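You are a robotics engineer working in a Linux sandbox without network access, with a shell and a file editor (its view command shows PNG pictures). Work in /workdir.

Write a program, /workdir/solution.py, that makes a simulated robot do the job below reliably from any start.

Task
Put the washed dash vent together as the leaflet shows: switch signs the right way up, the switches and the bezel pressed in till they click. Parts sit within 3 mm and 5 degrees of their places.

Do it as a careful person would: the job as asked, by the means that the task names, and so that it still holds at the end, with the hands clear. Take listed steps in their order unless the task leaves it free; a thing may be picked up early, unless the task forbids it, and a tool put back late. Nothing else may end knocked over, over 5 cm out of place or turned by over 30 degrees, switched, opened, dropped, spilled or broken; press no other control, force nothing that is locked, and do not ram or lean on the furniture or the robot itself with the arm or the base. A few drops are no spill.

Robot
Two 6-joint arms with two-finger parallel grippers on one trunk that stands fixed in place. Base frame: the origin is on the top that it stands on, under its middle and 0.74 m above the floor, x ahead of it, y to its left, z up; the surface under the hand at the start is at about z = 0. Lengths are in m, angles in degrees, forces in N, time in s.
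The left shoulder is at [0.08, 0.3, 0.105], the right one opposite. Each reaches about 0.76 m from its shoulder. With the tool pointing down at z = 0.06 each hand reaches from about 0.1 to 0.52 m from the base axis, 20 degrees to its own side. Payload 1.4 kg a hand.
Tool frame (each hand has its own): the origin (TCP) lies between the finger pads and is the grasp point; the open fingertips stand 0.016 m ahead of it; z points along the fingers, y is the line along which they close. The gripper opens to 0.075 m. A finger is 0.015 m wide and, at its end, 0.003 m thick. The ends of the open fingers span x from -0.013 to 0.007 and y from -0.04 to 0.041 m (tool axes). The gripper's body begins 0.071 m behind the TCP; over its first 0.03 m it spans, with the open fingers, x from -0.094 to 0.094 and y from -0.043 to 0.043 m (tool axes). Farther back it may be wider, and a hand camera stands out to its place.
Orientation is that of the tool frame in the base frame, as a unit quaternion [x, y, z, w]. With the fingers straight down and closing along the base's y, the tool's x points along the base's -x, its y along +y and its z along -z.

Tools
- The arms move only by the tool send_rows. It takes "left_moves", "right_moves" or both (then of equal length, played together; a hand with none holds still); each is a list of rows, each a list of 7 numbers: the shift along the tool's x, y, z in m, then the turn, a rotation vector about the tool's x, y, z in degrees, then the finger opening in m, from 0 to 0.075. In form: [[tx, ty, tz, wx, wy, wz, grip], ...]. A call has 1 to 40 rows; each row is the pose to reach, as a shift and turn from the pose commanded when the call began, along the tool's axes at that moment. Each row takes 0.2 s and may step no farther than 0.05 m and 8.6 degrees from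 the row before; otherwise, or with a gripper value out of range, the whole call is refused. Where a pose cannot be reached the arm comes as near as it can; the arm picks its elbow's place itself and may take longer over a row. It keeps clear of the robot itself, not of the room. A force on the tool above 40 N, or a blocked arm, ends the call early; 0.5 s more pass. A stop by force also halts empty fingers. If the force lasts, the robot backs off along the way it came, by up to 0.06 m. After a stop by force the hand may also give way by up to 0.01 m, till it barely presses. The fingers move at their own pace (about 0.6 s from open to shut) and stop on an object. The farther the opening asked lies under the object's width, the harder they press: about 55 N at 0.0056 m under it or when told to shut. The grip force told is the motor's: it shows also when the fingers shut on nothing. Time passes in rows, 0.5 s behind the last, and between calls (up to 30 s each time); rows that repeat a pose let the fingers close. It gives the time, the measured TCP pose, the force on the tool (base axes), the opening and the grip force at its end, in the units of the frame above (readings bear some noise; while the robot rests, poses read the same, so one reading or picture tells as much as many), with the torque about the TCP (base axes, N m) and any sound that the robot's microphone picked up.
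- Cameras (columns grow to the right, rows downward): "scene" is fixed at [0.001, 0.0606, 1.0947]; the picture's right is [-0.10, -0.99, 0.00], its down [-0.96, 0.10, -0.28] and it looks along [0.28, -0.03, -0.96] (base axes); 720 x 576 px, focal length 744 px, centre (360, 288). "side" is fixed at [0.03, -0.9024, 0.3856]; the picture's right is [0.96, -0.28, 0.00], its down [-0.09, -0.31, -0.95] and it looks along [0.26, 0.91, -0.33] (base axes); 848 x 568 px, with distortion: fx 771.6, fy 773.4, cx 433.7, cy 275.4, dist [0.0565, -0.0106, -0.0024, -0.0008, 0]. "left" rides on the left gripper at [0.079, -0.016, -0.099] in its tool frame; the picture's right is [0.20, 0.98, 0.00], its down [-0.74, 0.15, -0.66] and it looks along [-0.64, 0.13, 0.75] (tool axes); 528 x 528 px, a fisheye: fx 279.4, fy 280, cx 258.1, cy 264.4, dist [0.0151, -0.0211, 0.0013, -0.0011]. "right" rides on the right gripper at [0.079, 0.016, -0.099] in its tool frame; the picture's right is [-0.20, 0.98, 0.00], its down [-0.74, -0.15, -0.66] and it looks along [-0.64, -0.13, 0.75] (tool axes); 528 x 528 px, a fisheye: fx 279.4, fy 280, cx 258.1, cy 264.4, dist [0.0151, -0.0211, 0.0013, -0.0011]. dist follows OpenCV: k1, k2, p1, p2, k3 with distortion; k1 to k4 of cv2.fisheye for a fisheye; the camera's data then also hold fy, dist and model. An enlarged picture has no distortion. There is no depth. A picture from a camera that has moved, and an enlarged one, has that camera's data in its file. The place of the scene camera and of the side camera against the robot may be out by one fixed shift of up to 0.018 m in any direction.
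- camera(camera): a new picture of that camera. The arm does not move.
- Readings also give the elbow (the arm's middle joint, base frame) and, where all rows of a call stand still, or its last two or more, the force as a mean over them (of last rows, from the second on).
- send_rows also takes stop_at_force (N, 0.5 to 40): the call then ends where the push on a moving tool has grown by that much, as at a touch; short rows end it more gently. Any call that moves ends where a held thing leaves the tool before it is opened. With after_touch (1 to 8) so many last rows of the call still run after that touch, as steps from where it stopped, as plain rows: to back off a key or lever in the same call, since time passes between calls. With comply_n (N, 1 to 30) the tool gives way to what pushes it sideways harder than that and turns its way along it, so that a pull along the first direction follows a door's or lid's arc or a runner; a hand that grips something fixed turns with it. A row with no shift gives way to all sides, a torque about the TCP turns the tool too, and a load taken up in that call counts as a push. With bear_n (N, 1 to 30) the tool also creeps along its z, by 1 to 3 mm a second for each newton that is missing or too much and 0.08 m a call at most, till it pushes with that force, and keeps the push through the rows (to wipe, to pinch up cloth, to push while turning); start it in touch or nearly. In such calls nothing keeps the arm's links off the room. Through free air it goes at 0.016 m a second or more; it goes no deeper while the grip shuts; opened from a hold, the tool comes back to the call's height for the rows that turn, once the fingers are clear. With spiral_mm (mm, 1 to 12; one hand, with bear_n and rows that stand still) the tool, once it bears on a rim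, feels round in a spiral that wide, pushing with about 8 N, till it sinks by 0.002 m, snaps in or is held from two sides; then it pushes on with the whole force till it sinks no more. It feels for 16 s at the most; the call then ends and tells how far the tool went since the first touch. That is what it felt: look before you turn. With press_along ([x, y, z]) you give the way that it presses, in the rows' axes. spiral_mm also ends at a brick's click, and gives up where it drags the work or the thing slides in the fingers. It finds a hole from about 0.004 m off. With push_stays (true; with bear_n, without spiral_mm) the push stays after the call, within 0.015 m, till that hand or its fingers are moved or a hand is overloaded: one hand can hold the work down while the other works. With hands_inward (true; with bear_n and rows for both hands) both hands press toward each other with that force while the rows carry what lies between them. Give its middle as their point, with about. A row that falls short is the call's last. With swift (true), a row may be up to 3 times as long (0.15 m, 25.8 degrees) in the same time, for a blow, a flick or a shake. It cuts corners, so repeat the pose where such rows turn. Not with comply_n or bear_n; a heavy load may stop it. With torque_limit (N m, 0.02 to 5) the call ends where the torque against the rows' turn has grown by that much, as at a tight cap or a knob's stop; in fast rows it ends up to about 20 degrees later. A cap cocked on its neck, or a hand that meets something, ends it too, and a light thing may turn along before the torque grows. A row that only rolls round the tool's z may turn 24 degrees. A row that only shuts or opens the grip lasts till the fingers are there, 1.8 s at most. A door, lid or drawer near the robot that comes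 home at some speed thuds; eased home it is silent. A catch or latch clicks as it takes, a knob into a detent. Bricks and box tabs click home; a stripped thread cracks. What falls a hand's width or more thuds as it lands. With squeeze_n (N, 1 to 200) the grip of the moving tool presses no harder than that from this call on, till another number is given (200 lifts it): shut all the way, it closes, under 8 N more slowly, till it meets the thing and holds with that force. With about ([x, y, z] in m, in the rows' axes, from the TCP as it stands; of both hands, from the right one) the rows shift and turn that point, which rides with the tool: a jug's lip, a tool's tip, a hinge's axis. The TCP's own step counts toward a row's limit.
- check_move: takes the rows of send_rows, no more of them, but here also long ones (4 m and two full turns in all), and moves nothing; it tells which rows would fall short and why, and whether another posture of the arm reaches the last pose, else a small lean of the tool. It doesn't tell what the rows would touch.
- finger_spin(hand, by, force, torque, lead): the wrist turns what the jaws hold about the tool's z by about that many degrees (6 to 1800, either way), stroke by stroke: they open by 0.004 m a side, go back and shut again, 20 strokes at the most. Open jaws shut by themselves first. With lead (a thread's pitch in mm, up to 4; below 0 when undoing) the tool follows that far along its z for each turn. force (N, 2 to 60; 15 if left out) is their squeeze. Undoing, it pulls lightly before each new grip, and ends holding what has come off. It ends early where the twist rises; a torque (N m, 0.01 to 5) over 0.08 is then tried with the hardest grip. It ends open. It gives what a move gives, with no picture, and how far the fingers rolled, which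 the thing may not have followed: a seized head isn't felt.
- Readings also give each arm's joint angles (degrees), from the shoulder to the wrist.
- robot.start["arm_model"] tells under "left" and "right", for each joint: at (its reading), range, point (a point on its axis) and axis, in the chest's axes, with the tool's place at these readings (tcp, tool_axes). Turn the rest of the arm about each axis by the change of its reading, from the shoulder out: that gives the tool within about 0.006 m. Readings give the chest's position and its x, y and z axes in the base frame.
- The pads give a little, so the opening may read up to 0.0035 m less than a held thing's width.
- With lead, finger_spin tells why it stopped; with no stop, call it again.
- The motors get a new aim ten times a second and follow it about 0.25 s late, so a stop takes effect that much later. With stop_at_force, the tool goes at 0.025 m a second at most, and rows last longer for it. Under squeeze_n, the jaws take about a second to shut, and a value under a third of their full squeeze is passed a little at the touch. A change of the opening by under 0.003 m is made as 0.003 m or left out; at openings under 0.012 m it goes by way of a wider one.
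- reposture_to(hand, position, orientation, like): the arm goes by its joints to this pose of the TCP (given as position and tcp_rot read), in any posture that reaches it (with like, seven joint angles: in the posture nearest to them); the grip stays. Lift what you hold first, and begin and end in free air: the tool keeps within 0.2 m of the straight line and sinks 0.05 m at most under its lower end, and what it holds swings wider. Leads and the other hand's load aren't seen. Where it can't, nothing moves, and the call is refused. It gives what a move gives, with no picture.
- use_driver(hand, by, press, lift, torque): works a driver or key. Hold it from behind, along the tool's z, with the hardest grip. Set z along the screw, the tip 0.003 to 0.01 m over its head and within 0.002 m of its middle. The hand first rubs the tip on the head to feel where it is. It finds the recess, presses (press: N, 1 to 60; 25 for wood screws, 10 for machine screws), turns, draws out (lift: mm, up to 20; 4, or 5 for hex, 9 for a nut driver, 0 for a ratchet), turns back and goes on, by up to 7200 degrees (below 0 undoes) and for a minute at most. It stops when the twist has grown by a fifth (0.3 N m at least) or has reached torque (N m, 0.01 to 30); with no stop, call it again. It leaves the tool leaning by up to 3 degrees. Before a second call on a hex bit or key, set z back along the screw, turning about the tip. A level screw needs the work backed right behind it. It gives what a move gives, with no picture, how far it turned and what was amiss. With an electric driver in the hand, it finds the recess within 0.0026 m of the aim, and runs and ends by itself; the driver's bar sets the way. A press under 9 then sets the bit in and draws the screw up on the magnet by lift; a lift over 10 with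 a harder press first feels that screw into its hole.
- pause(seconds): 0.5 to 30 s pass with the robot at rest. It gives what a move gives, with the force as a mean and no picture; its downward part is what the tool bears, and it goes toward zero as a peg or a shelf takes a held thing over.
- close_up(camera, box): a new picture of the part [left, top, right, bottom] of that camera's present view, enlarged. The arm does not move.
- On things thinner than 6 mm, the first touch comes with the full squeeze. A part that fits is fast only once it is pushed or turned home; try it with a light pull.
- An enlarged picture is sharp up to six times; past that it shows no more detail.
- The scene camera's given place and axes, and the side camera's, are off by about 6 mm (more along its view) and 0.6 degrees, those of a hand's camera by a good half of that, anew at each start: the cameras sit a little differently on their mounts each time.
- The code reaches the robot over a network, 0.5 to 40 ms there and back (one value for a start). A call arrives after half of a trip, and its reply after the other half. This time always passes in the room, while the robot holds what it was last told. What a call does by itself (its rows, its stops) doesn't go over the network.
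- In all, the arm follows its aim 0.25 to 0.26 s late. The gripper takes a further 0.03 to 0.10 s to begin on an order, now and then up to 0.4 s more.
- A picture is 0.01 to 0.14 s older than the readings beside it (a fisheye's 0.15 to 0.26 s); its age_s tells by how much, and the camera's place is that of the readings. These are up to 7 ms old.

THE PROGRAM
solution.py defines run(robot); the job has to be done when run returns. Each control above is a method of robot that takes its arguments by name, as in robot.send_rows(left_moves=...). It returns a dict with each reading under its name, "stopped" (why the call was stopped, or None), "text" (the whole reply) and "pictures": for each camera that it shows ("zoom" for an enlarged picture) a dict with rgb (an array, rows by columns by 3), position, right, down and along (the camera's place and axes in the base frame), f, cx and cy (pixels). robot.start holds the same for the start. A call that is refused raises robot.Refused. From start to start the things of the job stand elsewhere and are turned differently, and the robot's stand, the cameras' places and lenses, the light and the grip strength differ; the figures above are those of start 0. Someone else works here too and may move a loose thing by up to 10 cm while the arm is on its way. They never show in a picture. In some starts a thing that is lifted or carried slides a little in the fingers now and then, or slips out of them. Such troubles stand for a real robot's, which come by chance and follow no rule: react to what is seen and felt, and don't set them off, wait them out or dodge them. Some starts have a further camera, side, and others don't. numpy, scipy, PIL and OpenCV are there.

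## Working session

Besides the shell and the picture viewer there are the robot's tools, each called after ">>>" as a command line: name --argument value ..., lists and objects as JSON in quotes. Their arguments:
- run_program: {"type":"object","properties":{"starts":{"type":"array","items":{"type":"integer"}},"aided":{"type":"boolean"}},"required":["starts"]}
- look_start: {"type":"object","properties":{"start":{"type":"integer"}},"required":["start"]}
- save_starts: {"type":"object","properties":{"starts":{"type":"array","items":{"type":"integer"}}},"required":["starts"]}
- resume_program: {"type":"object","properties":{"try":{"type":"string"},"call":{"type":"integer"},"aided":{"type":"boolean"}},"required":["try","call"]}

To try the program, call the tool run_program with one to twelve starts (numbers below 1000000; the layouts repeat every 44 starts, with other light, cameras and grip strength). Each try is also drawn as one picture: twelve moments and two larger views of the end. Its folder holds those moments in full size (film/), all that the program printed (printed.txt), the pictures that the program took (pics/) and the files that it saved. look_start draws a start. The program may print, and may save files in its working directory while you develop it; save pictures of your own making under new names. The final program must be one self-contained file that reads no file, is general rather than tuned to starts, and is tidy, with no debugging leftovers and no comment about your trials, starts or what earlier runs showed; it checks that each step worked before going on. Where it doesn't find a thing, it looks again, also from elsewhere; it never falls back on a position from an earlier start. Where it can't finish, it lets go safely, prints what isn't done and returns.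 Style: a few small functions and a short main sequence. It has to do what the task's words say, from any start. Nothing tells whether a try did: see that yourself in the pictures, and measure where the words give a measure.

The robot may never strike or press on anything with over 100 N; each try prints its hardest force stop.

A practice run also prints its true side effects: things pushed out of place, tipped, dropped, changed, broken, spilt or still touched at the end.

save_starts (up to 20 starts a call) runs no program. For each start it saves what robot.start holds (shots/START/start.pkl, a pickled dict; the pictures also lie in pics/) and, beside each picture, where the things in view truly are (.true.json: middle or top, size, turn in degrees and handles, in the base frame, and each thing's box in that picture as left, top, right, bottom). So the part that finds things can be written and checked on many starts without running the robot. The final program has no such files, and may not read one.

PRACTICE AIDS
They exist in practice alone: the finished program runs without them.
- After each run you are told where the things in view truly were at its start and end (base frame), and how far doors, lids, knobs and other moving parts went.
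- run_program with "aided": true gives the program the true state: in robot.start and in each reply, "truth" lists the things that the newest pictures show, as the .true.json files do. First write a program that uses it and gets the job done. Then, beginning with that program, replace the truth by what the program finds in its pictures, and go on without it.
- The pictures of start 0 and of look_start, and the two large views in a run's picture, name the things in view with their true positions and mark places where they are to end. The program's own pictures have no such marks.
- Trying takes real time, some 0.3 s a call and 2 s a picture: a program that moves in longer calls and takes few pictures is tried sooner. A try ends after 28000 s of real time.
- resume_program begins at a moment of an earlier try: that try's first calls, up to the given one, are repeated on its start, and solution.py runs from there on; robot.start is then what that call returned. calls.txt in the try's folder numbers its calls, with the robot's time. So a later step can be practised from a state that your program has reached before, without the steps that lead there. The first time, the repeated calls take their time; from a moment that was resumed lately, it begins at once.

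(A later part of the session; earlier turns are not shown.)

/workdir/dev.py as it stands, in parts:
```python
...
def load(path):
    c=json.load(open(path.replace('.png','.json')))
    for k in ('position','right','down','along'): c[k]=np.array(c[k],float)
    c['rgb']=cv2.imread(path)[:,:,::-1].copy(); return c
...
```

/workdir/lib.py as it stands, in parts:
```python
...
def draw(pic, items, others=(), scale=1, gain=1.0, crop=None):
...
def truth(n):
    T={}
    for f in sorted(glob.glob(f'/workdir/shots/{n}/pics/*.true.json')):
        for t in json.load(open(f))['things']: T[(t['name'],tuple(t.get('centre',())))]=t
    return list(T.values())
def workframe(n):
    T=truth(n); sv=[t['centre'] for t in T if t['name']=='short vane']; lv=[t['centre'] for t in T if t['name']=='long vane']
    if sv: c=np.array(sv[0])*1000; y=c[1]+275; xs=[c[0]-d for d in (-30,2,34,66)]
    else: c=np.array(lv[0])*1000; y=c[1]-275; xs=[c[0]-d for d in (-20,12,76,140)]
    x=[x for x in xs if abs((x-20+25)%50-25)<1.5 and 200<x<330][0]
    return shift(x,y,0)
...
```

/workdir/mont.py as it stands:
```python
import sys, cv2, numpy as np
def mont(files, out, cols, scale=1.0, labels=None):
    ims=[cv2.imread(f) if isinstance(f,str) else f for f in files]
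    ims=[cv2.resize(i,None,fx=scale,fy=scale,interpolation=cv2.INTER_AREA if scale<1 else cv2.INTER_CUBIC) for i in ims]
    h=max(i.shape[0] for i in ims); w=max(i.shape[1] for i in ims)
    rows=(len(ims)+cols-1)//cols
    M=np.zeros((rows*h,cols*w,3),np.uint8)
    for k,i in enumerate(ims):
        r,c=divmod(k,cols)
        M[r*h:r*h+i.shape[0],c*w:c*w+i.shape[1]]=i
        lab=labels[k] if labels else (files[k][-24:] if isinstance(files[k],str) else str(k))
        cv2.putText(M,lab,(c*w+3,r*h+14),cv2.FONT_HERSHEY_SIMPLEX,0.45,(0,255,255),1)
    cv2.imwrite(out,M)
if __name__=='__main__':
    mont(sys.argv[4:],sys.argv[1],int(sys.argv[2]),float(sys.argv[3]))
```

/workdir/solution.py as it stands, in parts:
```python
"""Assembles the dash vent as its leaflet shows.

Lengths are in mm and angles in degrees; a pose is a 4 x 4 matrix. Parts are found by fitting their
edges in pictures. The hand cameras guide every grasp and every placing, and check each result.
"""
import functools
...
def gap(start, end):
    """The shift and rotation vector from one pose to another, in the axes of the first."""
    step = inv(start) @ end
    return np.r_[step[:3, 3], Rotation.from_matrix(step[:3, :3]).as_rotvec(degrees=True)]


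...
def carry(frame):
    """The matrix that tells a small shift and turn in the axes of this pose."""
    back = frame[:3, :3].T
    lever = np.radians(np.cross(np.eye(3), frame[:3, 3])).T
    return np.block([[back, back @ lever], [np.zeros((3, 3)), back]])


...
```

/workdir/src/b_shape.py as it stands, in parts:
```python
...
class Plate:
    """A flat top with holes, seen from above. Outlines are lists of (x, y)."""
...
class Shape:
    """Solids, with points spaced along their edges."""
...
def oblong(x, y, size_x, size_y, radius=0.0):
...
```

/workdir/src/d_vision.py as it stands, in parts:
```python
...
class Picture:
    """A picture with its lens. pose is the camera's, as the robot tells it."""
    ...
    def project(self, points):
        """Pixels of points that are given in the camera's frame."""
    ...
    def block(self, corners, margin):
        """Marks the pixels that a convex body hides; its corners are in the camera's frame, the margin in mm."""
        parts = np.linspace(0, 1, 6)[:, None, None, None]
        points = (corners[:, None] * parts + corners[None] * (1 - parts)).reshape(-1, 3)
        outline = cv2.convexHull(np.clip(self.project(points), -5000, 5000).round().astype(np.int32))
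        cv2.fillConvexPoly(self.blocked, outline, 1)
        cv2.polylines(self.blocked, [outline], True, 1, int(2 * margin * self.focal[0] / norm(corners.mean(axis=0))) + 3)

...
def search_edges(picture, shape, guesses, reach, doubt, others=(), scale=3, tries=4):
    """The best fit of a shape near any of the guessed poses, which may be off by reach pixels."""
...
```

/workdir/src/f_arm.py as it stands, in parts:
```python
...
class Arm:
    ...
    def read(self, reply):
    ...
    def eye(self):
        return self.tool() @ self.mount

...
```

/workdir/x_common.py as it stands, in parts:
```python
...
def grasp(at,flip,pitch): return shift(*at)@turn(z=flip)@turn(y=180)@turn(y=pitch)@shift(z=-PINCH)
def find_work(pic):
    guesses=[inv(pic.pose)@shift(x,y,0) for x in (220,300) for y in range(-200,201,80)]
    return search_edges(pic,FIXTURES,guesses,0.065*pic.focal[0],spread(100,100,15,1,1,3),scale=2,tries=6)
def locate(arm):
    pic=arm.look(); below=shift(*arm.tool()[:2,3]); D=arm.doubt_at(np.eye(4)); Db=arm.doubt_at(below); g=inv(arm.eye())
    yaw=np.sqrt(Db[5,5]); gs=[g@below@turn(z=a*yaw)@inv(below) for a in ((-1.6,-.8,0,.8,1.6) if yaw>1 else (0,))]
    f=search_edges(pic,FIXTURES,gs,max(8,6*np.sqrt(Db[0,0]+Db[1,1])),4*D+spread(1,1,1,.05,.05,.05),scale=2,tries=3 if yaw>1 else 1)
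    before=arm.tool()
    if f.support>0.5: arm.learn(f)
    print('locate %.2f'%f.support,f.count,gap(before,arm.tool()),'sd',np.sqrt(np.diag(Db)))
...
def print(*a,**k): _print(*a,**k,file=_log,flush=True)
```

```bash
cd /workdir; cp -r src src_old1
cat > src/a_math.py <<'E'
"""Assembles the dash vent as its leaflet shows.

Lengths are in mm and angles in degrees; a pose is a 4 x 4 matrix. Parts are found by fitting their
edges in pictures. The hand cameras guide every grasp and every placing, and check each result.
"""
import functools
import itertools

import cv2
import numpy as np
from numpy.linalg import inv, norm
from scipy.spatial import ConvexHull
from scipy.spatial.transform import Rotation


# ---------------------------------------------------------------- poses

def pose(origin=(0, 0, 0), axes=np.eye(3)):
    result = np.zeros(np.broadcast_shapes(np.shape(origin)[:-1], np.shape(axes)[:-2]) + (4, 4))
    result[..., :3, :3], result[..., :3, 3], result[..., 3, 3] = axes, origin, 1
    return result


def rotation(vectors):
    """The matrices of rotation vectors."""
    return Rotation.from_rotvec(np.radians(vectors).reshape(-1, 3)).as_matrix().reshape(np.shape(vectors) + (3,))


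def shift(x=0.0, y=0.0, z=0.0):
    return pose((x, y, z))


def turn(x=0.0, y=0.0, z=0.0):
    return pose(axes=rotation((x, y, z)))


def twist(steps):
    """The poses of shifts with rotation vectors."""
    steps = np.asarray(steps, float)
    return pose(steps[..., :3], rotation(steps[..., 3:]))


def gap(start, end):
    """The shift and rotation vector from one pose to another, in the axes of the first."""
    step = inv(start) @ end
    turned = Rotation.from_matrix(step[..., :3, :3].reshape(-1, 3, 3)).as_rotvec(degrees=True)
    return np.concatenate([step[..., :3, 3], turned.reshape(step.shape[:-2] + (3,))], axis=-1)


def place(frame, points):
    """Where points of a frame lie; with many frames, all the points for each of them."""
    origin = frame[:3, 3] if frame.ndim == 2 else frame[..., None, :3, 3]
    return np.asarray(points, float) @ np.swapaxes(frame[..., :3, :3], -1, -2) + origin


def heading(frame):
    return np.degrees(np.arctan2(frame[1, 0], frame[0, 0]))


def unit(vectors):
    return vectors / (norm(vectors, axis=-1, keepdims=True) + 1e-12)


def carry(frame):
    """The matrix that tells a small shift and turn in the axes of this pose."""
    back = frame[:3, :3].T
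    lever = np.radians(np.cross(np.eye(3), frame[:3, 3])).T
    return np.block([[back, back @ lever], [np.zeros((3, 3)), back]])


def spread(*sizes):
    """The covariance of independent errors of these sizes."""
    return np.diag(np.square(np.array(sizes, float)))
E
cat > src/e_kin.py <<'E'

# ---------------------------------------------------------------- kinematics

class Chain:
    """An arm: a swing about the upright, three joints that bend it in a plane, and a wrist of two.

    Its methods take one posture or many. Points and axes are kept as they lie with all joints at zero.
    """

    def __init__(self, model, chest):
        self.used = [i for i, (low, high) in enumerate(model["range"]) if high > low]
        at, self.limits, points, axes = (np.array(model[key], float)[self.used] for key in ("at", "range", "point", "axis"))
        self.points, self.axes = place(chest, points * 1000), unit(axes @ chest[:3, :3].T)
        links = self.links(-at)
        self.tool = links[5] @ chest @ pose(np.array(model["tcp"]) * 1000, rotation(
            Rotation.from_matrix(np.array(model["tool_axes"]).T).as_rotvec(degrees=True)))
        self.points, self.axes = self.hinges(links)
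        self.points[:, 1], self.points[4:], self.axes = self.points[0, 1], self.points[5], self.axes.round()
        self.points[4:, 1] = self.points[0, 1]

    def links(self, joints):
        """How each link has moved from where it is with all joints at zero."""
        turned = rotation(joints[..., None] * self.axes)
        links = pose(self.points - (turned @ self.points[..., None])[..., 0], turned)
        for i in range(1, 6):
            links[..., i, :, :] = links[..., i - 1, :, :] @ links[..., i, :, :]
        return links

    def hinges(self, links):
        """A point on each joint's axis, and that axis."""
        points, axes = ((links[..., :3, :3] @ vectors[..., None])[..., 0] for vectors in (self.points, self.axes))
        return points + links[..., :3, 3], axes

    def forward(self, joints):
        return self.links(joints)[..., 5, :, :] @ self.tool

    def solve(self, goals):
        """The joint angles for poses of the tool; where one is too far, the elbow is beyond its end."""
        last = goals @ inv(self.tool)
        wrist = last[..., :3, :3] @ self.points[5] + last[..., :3, 3] - self.points[0]
        swing = np.degrees(np.arctan2(wrist[..., 1], wrist[..., 0]))
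        rest, side = rotation(swing[..., None] * (0, 0, -1)) @ last[..., :3, :3], self.axes[4, 0]
        pitch = np.arctan2(side * rest[..., 0, 1], side * rest[..., 2, 1])
        shoulder, upper, fore, hand = np.diff(self.points[:5] @ (1j, 0, 1))
        reach = wrist[..., 2] + 1j * norm(wrist[..., :2], axis=-1) - shoulder - hand * np.exp(1j * pitch)
        cosine = (abs(reach) ** 2 - abs(upper) ** 2 - abs(fore) ** 2) / (2 * abs(upper * fore))
        elbow = np.where(cosine < 0.99, np.arccos(np.clip(cosine, -1, 1)) - np.angle(fore / upper), -1)
        lean = np.angle(reach / (upper + fore * np.exp(1j * elbow)))
        joints = np.degrees([np.radians(swing) * self.axes[0, 2], lean, elbow, pitch - lean - elbow,
                             np.arccos(np.clip(rest[..., 1, 1], -1, 1)),
                             np.arctan2(side * rest[..., 1, 0], -side * rest[..., 1, 2])])
        return (np.moveaxis(joints, 0, -1) + 180) % 360 - 180

    def room(self, joints):
        """How far the joints are from their ends."""
        return np.minimum(joints - self.limits[:, 0], self.limits[:, 1] - joints).min(axis=-1)

    def loads(self, joints):
        """The torque of the arm's own weight on each joint, in N m."""
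        links = self.links(joints)
        points, axes = self.hinges(links)
        hand = (links[..., 5, :, :] @ self.tool @ (0, 0, -110, 1))[..., :3]
        centres = np.stack([points[..., 1:3, :].mean(axis=-2), points[..., 2:4, :].mean(axis=-2), points[..., 4, :], hand], axis=-2)
        levers = np.cross(centres[..., None, :, :] - points[..., None, :], axes[..., None, :])[..., 2]
        return (levers * (np.array([1, 2, 3, 5]) >= np.arange(6)[:, None])) @ (1.5, 1.0, 0.5, 0.9) * 0.00981
E
cat > t20.py <<'E'
from lib import *
import importlib.util
old={}
for f in sorted(glob.glob('src_old1/*.py')): exec(open(f).read(),old)
rng=np.random.default_rng(0)
for n in (0,6,25):
    s=pickle.load(open(f'shots/{n}/start.pkl','rb'))
    for side in ('left','right'):
        a=s['arm_model'][side],pose(np.array(s['chest position'])*1000,np.array(s['chest axes']).T)
        c=Chain(*a); o=old['Chain'](*a)
        q=rng.uniform((-100,0,40,-20,30,-110),(100,70,140,88,150,110),(2000,6))
        t=time.time(); T=c.forward(q); t1=time.time(); q2=c.solve(T); t2=time.time()
        e=np.abs(q2-q).max(1); print(n,side,'ik bad',(e>1e-4).sum(),'t',t1-t,t2-t1,'fk diff',np.abs([gap(o.forward(x)[0],c.forward(x)) for x in q[:50]]).max(0),'load',np.abs(c.loads(q[:50])-[o.loads(x) for x in q[:50]]).max())
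        told=pose(np.array(s[side+'_position'])*1000,Rotation.from_quat(s[side+'_tcp_rot']).as_matrix())
        print('   ',c.solve(told)-np.array(s[side+'_joint angles'])[c.used], s[side+'_tcp_rot'])
t=time.time()
for i in range(1000): c.forward(q[0])
print(time.time()-t); t=time.time()
for i in range(1000): c.solve(T[0])
print(time.time()-t); t=time.time()
for i in range(1000): twist(q[0])
print(time.time()-t)
# scene coverage
for n in range(34):
    s=pickle.load(open(f'shots/{n}/start.pkl','rb')); p=Picture(s['pictures']['scene'])
    m=[]
    for t in truth(n):
        if 'centre' in t:
            u=p.project(place(inv(p.pose),np.array(t['centre'])*1000)); m.append((min(*u,*(p.size-u)).round(),t['name']))
    print(n,'side' in s['pictures'],p.pose[:3,3].round(),p.focal[0].round(),min(m))
E
python t20.py
```

```text
0 left ik bad 0 t 0.004767179489135742 0.0018048286437988281 fk diff [0.12 0.1  0.1  0.02 0.02 0.01] load 0.19392699416413112
    [-0.04 -0.06  0.1  -0.09 -0.06 -0.04] [0.0, 1.0, -0.004, -0.004]
0 right ik bad 0 t 0.004465341567993164 0.001621246337890625 fk diff [0.05 0.04 0.02 0.   0.01 0.01] load 0.1936791191566331
    [ 0.08 -0.1   0.1  -0.1   0.05  0.01] [-0.005, 1.0, 0.003, -0.007]
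6 left ik bad 0 t 0.004536867141723633 0.001538991928100586 fk diff [0.12 0.1  0.11 0.01 0.01 0.01] load 0.19359177105281233
    [-0.01 -0.04  0.14 -0.06  0.05  0.1 ] [-0.001, 1.0, -0.003, -0.003]
6 right ik bad 0 t 0.004581928253173828 0.0015120506286621094 fk diff [0.03 0.05 0.08 0.01 0.01 0.01] load 0.19363328684084716
    [-0.08  0.09 -0.12  0.06 -0.07  0.06] [0.002, 1.0, -0.004, -0.002]
25 left ik bad 0 t 0.0032868385314941406 0.0015022754669189453 fk diff [0.05 0.06 0.02 0.01 0.01 0.  ] load 0.19370818056402772
    [-0.02 -0.06  0.11 -0.09 -0.05  0.  ] [-0.001, 1.0, -0.003, -0.004]
25 right ik bad 0 t 0.0031032562255859375 0.0013751983642578125 fk diff [0.1  0.07 0.06 0.01 0.01 0.  ] load 0.1934674925335207
    [ 0.03 -0.05  0.01 -0.05  0.02  0.05] [0.001, 1.0, -0.002, 0.0]
0.03245711326599121
0.09665203094482422
0.012672901153564453
0 True [   1.   61. 1095.] 744.0 (np.float64(69.0), 'demister switch')
1 True [  42.   40. 1072.] 722.0 (np.float64(86.0), 'slider vane')
2 True [ 323. -349. 1460.] 791.0 (np.float64(82.0), 'demister switch')
3 True [ 252. -506. 1422.] 751.0 (np.float64(70.0), 'demister switch')
4 True [  49.  -32. 1134.] 638.0 (np.float64(143.0), 'slider vane')
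5 True [  -6.  147. 1085.] 527.0 (np.float64(108.0), 'vent thumbwheel')
6 True [ 409.  -67. 1127.] 598.0 (np.float64(124.0), 'demister switch')
7 True [ -93.  -52. 1082.] 632.0 (np.float64(115.0), 'demister switch')
8 True [ 303.   16. 1154.] 621.0 (np.float64(83.0), 'slider vane')
9 True [ 100.  -12. 1031.] 627.0 (np.float64(163.0), 'lock switch')
10 True [  47.   71. 1090.] 556.0 (np.float64(147.0), 'slider vane')
11 True [  94. -171. 1095.] 615.0 (np.float64(141.0), 'slider vane')
12 True [ 115. -158. 1040.] 612.0 (np.float64(120.0), 'long vane')
13 True [ 347.  440. 1373.] 791.0 (np.float64(87.0), 'vent thumbwheel')
14 True [  90.  105. 1081.] 590.0 (np.float64(42.0), 'demister switch')
15 True [  72. -160. 1089.] 639.0 (np.float64(97.0), 'demister switch')
16 True [ 274.   70. 1097.] 576.0 (np.float64(120.0), 'long vane')
17 True [ 114. -234. 1076.] 580.0 (np.float64(149.0), 'vent thumbwheel')
18 True [  19.   26. 1054.] 785.0 (np.float64(99.0), 'demister switch')
19 True [-227.  -94. 1367.] 791.0 (np.float64(156.0), 'vent thumbwheel')
20 True [ 498.  153. 1414.] 791.0 (np.float64(72.0), 'long vane')
21 True [  -9.  -88. 1048.] 644.0 (np.float64(119.0), 'demister switch')
22 True [  76.  -66. 1138.] 584.0 (np.float64(135.0), 'slider vane')
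23 True [ 486.  136. 1104.] 607.0 (np.float64(78.0), 'slider vane')
24 True [ 153.   26. 1096.] 716.0 (np.float64(66.0), 'demister switch')
25 True [ 104.  183. 1054.] 568.0 (np.float64(83.0), 'demister switch')
26 True [  97.  -26. 1041.] 619.0 (np.float64(112.0), 'slider vane')
27 True [  15.   34. 1130.] 658.0 (np.float64(130.0), 'vent thumbwheel')
28 True [ -45.  -69. 1097.] 643.0 (np.float64(149.0), 'hazard switch')
29 True [ -53.  -24. 1071.] 785.0 (np.float64(98.0), 'slider vane')
30 True [ -34.   93. 1079.] 678.0 (np.float64(70.0), 'vent thumbwheel')
31 True [ -88.  188. 1354.] 748.0 (np.float64(117.0), 'demister switch')
32 True [ 528.  365. 1437.] 768.0 (np.float64(63.0), 'slider vane')
33 True [  72.  -82. 1035.] 597.0 (np.float64(117.0), 'slider vane')
```

```bash
cd /workdir; python mont.py v/a.png 2 1.0 shots/20/pics/000_side.png shots/23/pics/000_side.png shots/31/pics/000_side.png shots/32/pics/000_side.png
```

```text
(no output)
```

View /workdir/v/a.png

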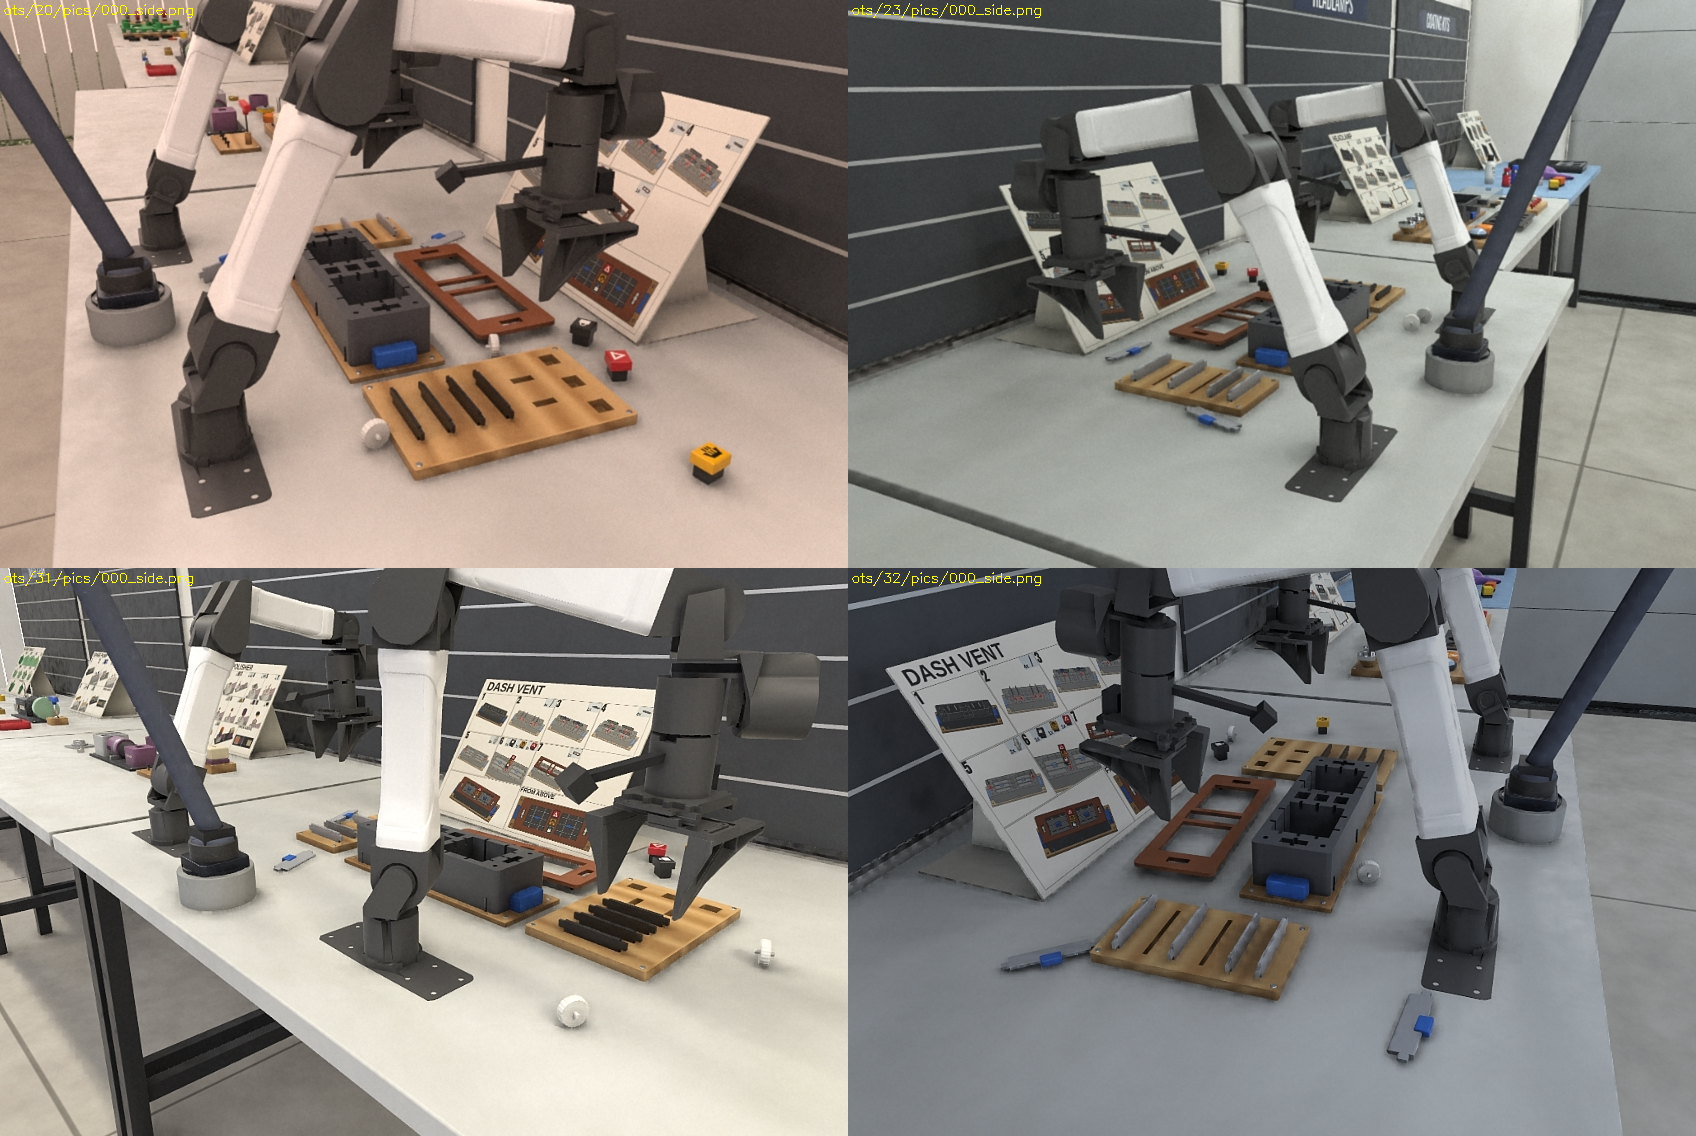

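```bash
cd /workdir; cat > t20.py <<'E'
from lib import *
exec(open('x_common.py').read().split('def find_work')[1].split('def locate')[0].join(['def find_work','']))
ims=[]
for n in (0,2,6,12,20,23,25,31,32):
    s=pickle.load(open(f'shots/{n}/start.pkl','rb')); p=Picture(s['pictures']['scene'])
    f=find_work(p); F=f.frame@inv(workframe(n))
    A,B=np.meshgrid(np.arange(700,-800,-2.5),np.arange(950,-200,-2.5)); u=p.project(place(F,np.dstack([B,A,0*A]).reshape(-1,3))).reshape(*A.shape,2).astype(np.float32)
    im=cv2.remap(p.rgb[:,:,::-1].copy(),u[...,0],u[...,1],cv2.INTER_LINEAR)
    for x in range(-100,951,100): r=int((950-x)/2.5); im[r,::3]=(0,0,255); cv2.putText(im,str(x),(0,r),0,.35,(0,255,0))
    for y in range(-700,701,100): c=int((700-y)/2.5); im[::3,c]=(0,0,255); cv2.putText(im,str(y),(c-10,455),0,.3,(0,255,0))
    ims.append(im)
mont(ims,'v/a.png',3,1,[str(n) for n in (0,2,6,12,20,23,25,31,32)])
E
python t20.py
```

```text
(no output)
```

View /workdir/v/a.png

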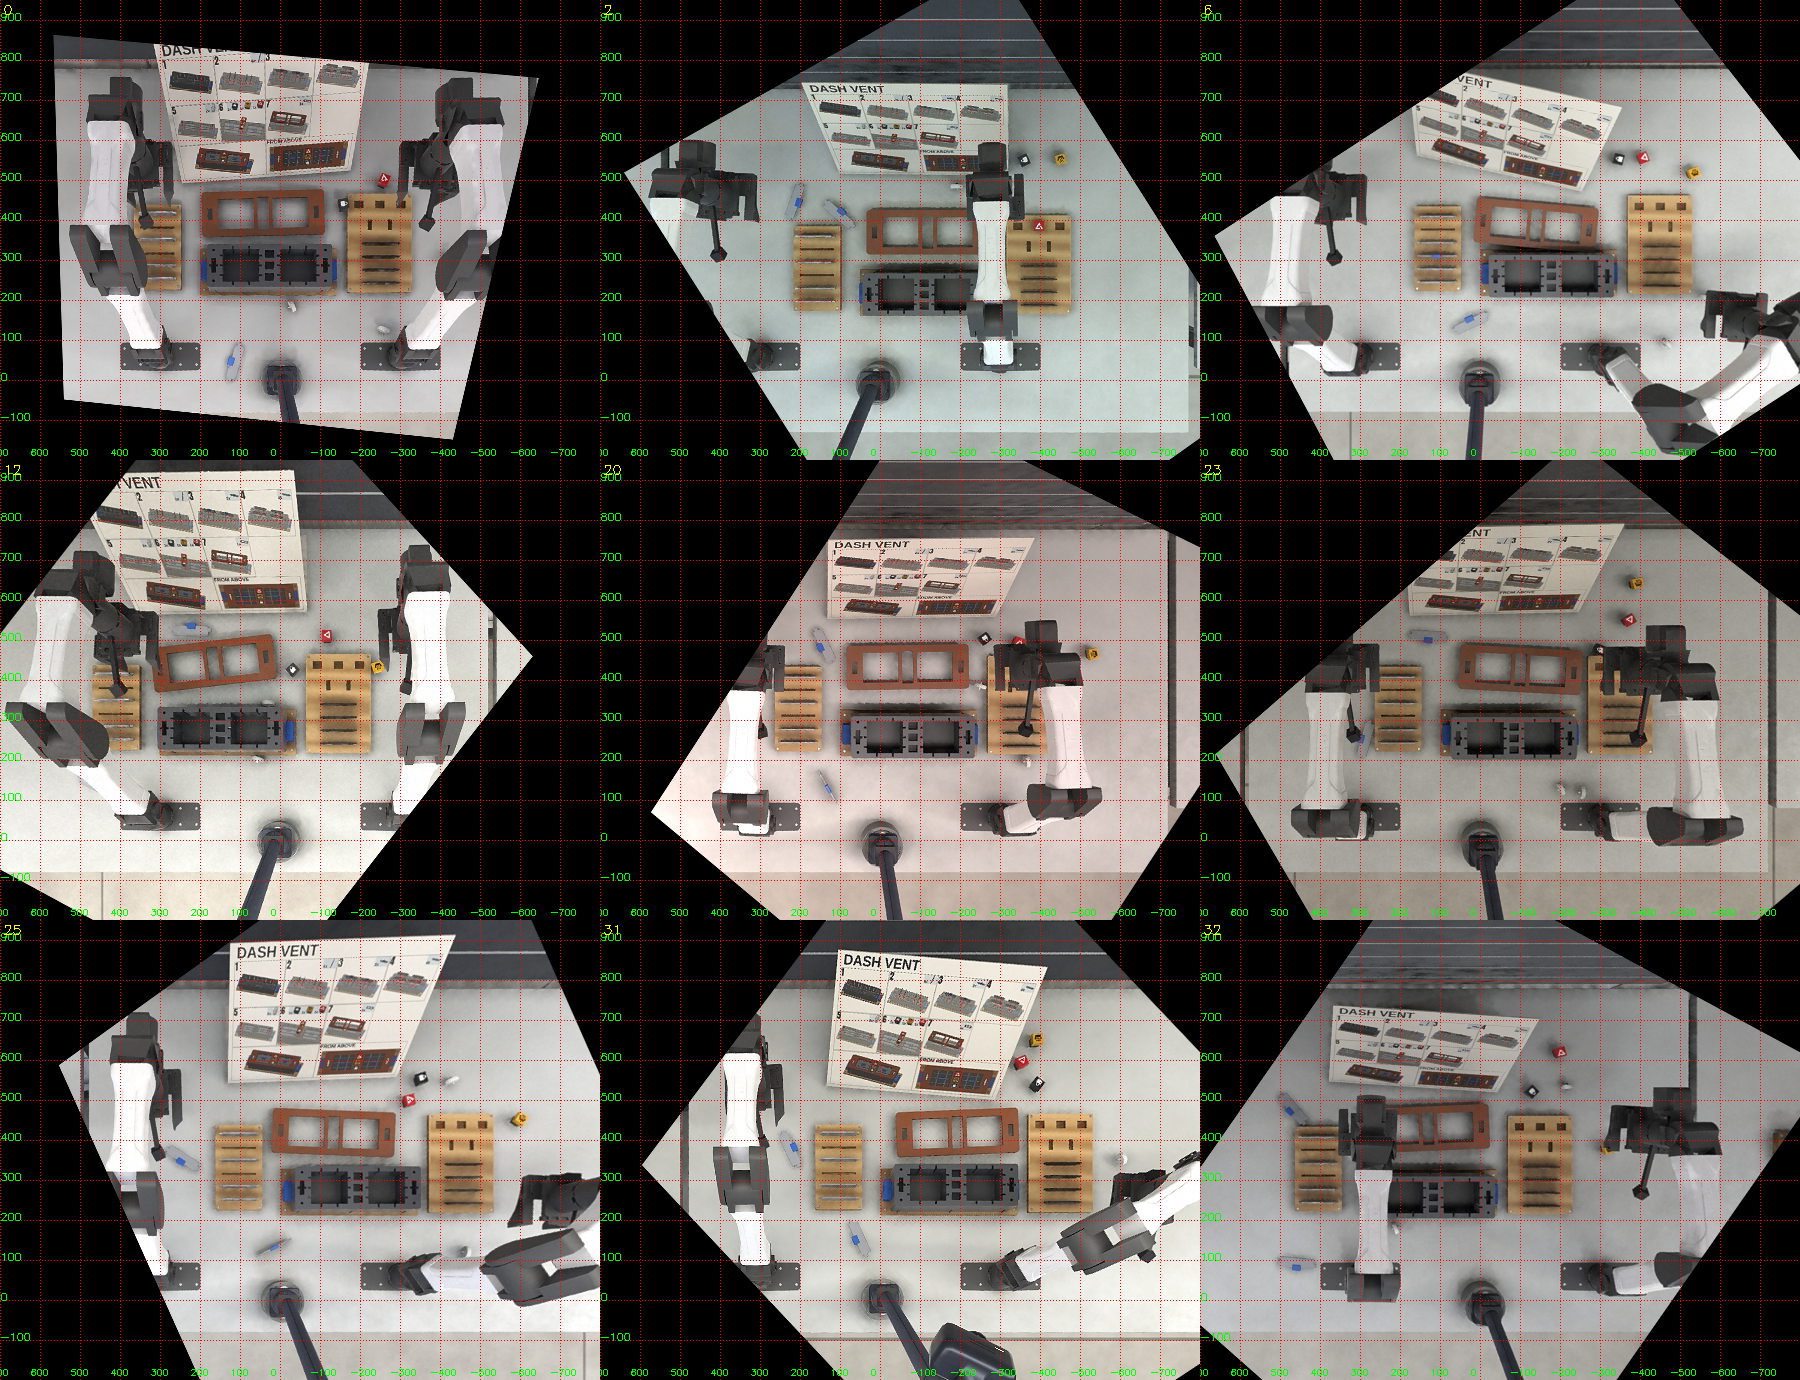

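```bash
cd /workdir; cat > t20.py <<'E'
from lib import *
exec(open('x_common.py').read().split('def find_work')[1].split('def locate')[0].join(['def find_work','']))
def make(p): return Shape(Plate(oblong(p['h']/2+p['o'],0,p['h'],p['w']),[],0,-3),spacing=4)
par=dict(h=297,w=420,o=0)
ims=[];views=[]
for n in (2,6,12,20,23,25,31,32,13):
    s=pickle.load(open(f'shots/{n}/start.pkl','rb')); p=Picture(s['pictures']['scene'])
    F=find_work(p).frame; L=make(par)
    gs=[F@shift(260,y,0)@turn(z=a)@turn(y=-l) for y in (-30,90) for a in range(-16,17,4) for l in (55,60,65,70)]
    f=search_edges(p,L,gs,60,spread(50,80,50,10,5,10),scale=2,tries=6)
    P=inv(F)@f.frame; print(n,round(f.support,2),P[:3,3],Rotation.from_matrix(P[:3,:3]).as_euler('ZYX',degrees=True))
    ims.append(draw(p,[(L,f.frame)])); views.append([p,f.frame,()])
mont(ims,'v/a.png',3,0.8)
E
python t20.py
```

```text
2 0.91 [301.29  10.59   9.37] [ -0.99 -61.25   0.81]
6 0.95 [246.91 123.3    8.01] [-12.46 -59.24   0.15]
12 0.94 [293.08  11.07  10.66] [  1.13 -58.96  -0.43]
20 0.89 [293.19  -7.67   9.19] [  1.12 -60.89  -0.47]
23 0.84 [295.18  38.12  18.03] [ -1.98 -57.25   3.91]
25 0.97 [275.47  93.22  12.59] [  1.8  -59.15   0.59]
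31 0.98 [243.41  97.06  12.15] [ -5.07 -58.99   0.54]
32 0.98 [263.71  40.19  10.56] [ -3.99 -59.67   0.25]
13 0.89 [305.08 -39.59  10.04] [  1.86 -61.48  -1.16]
```

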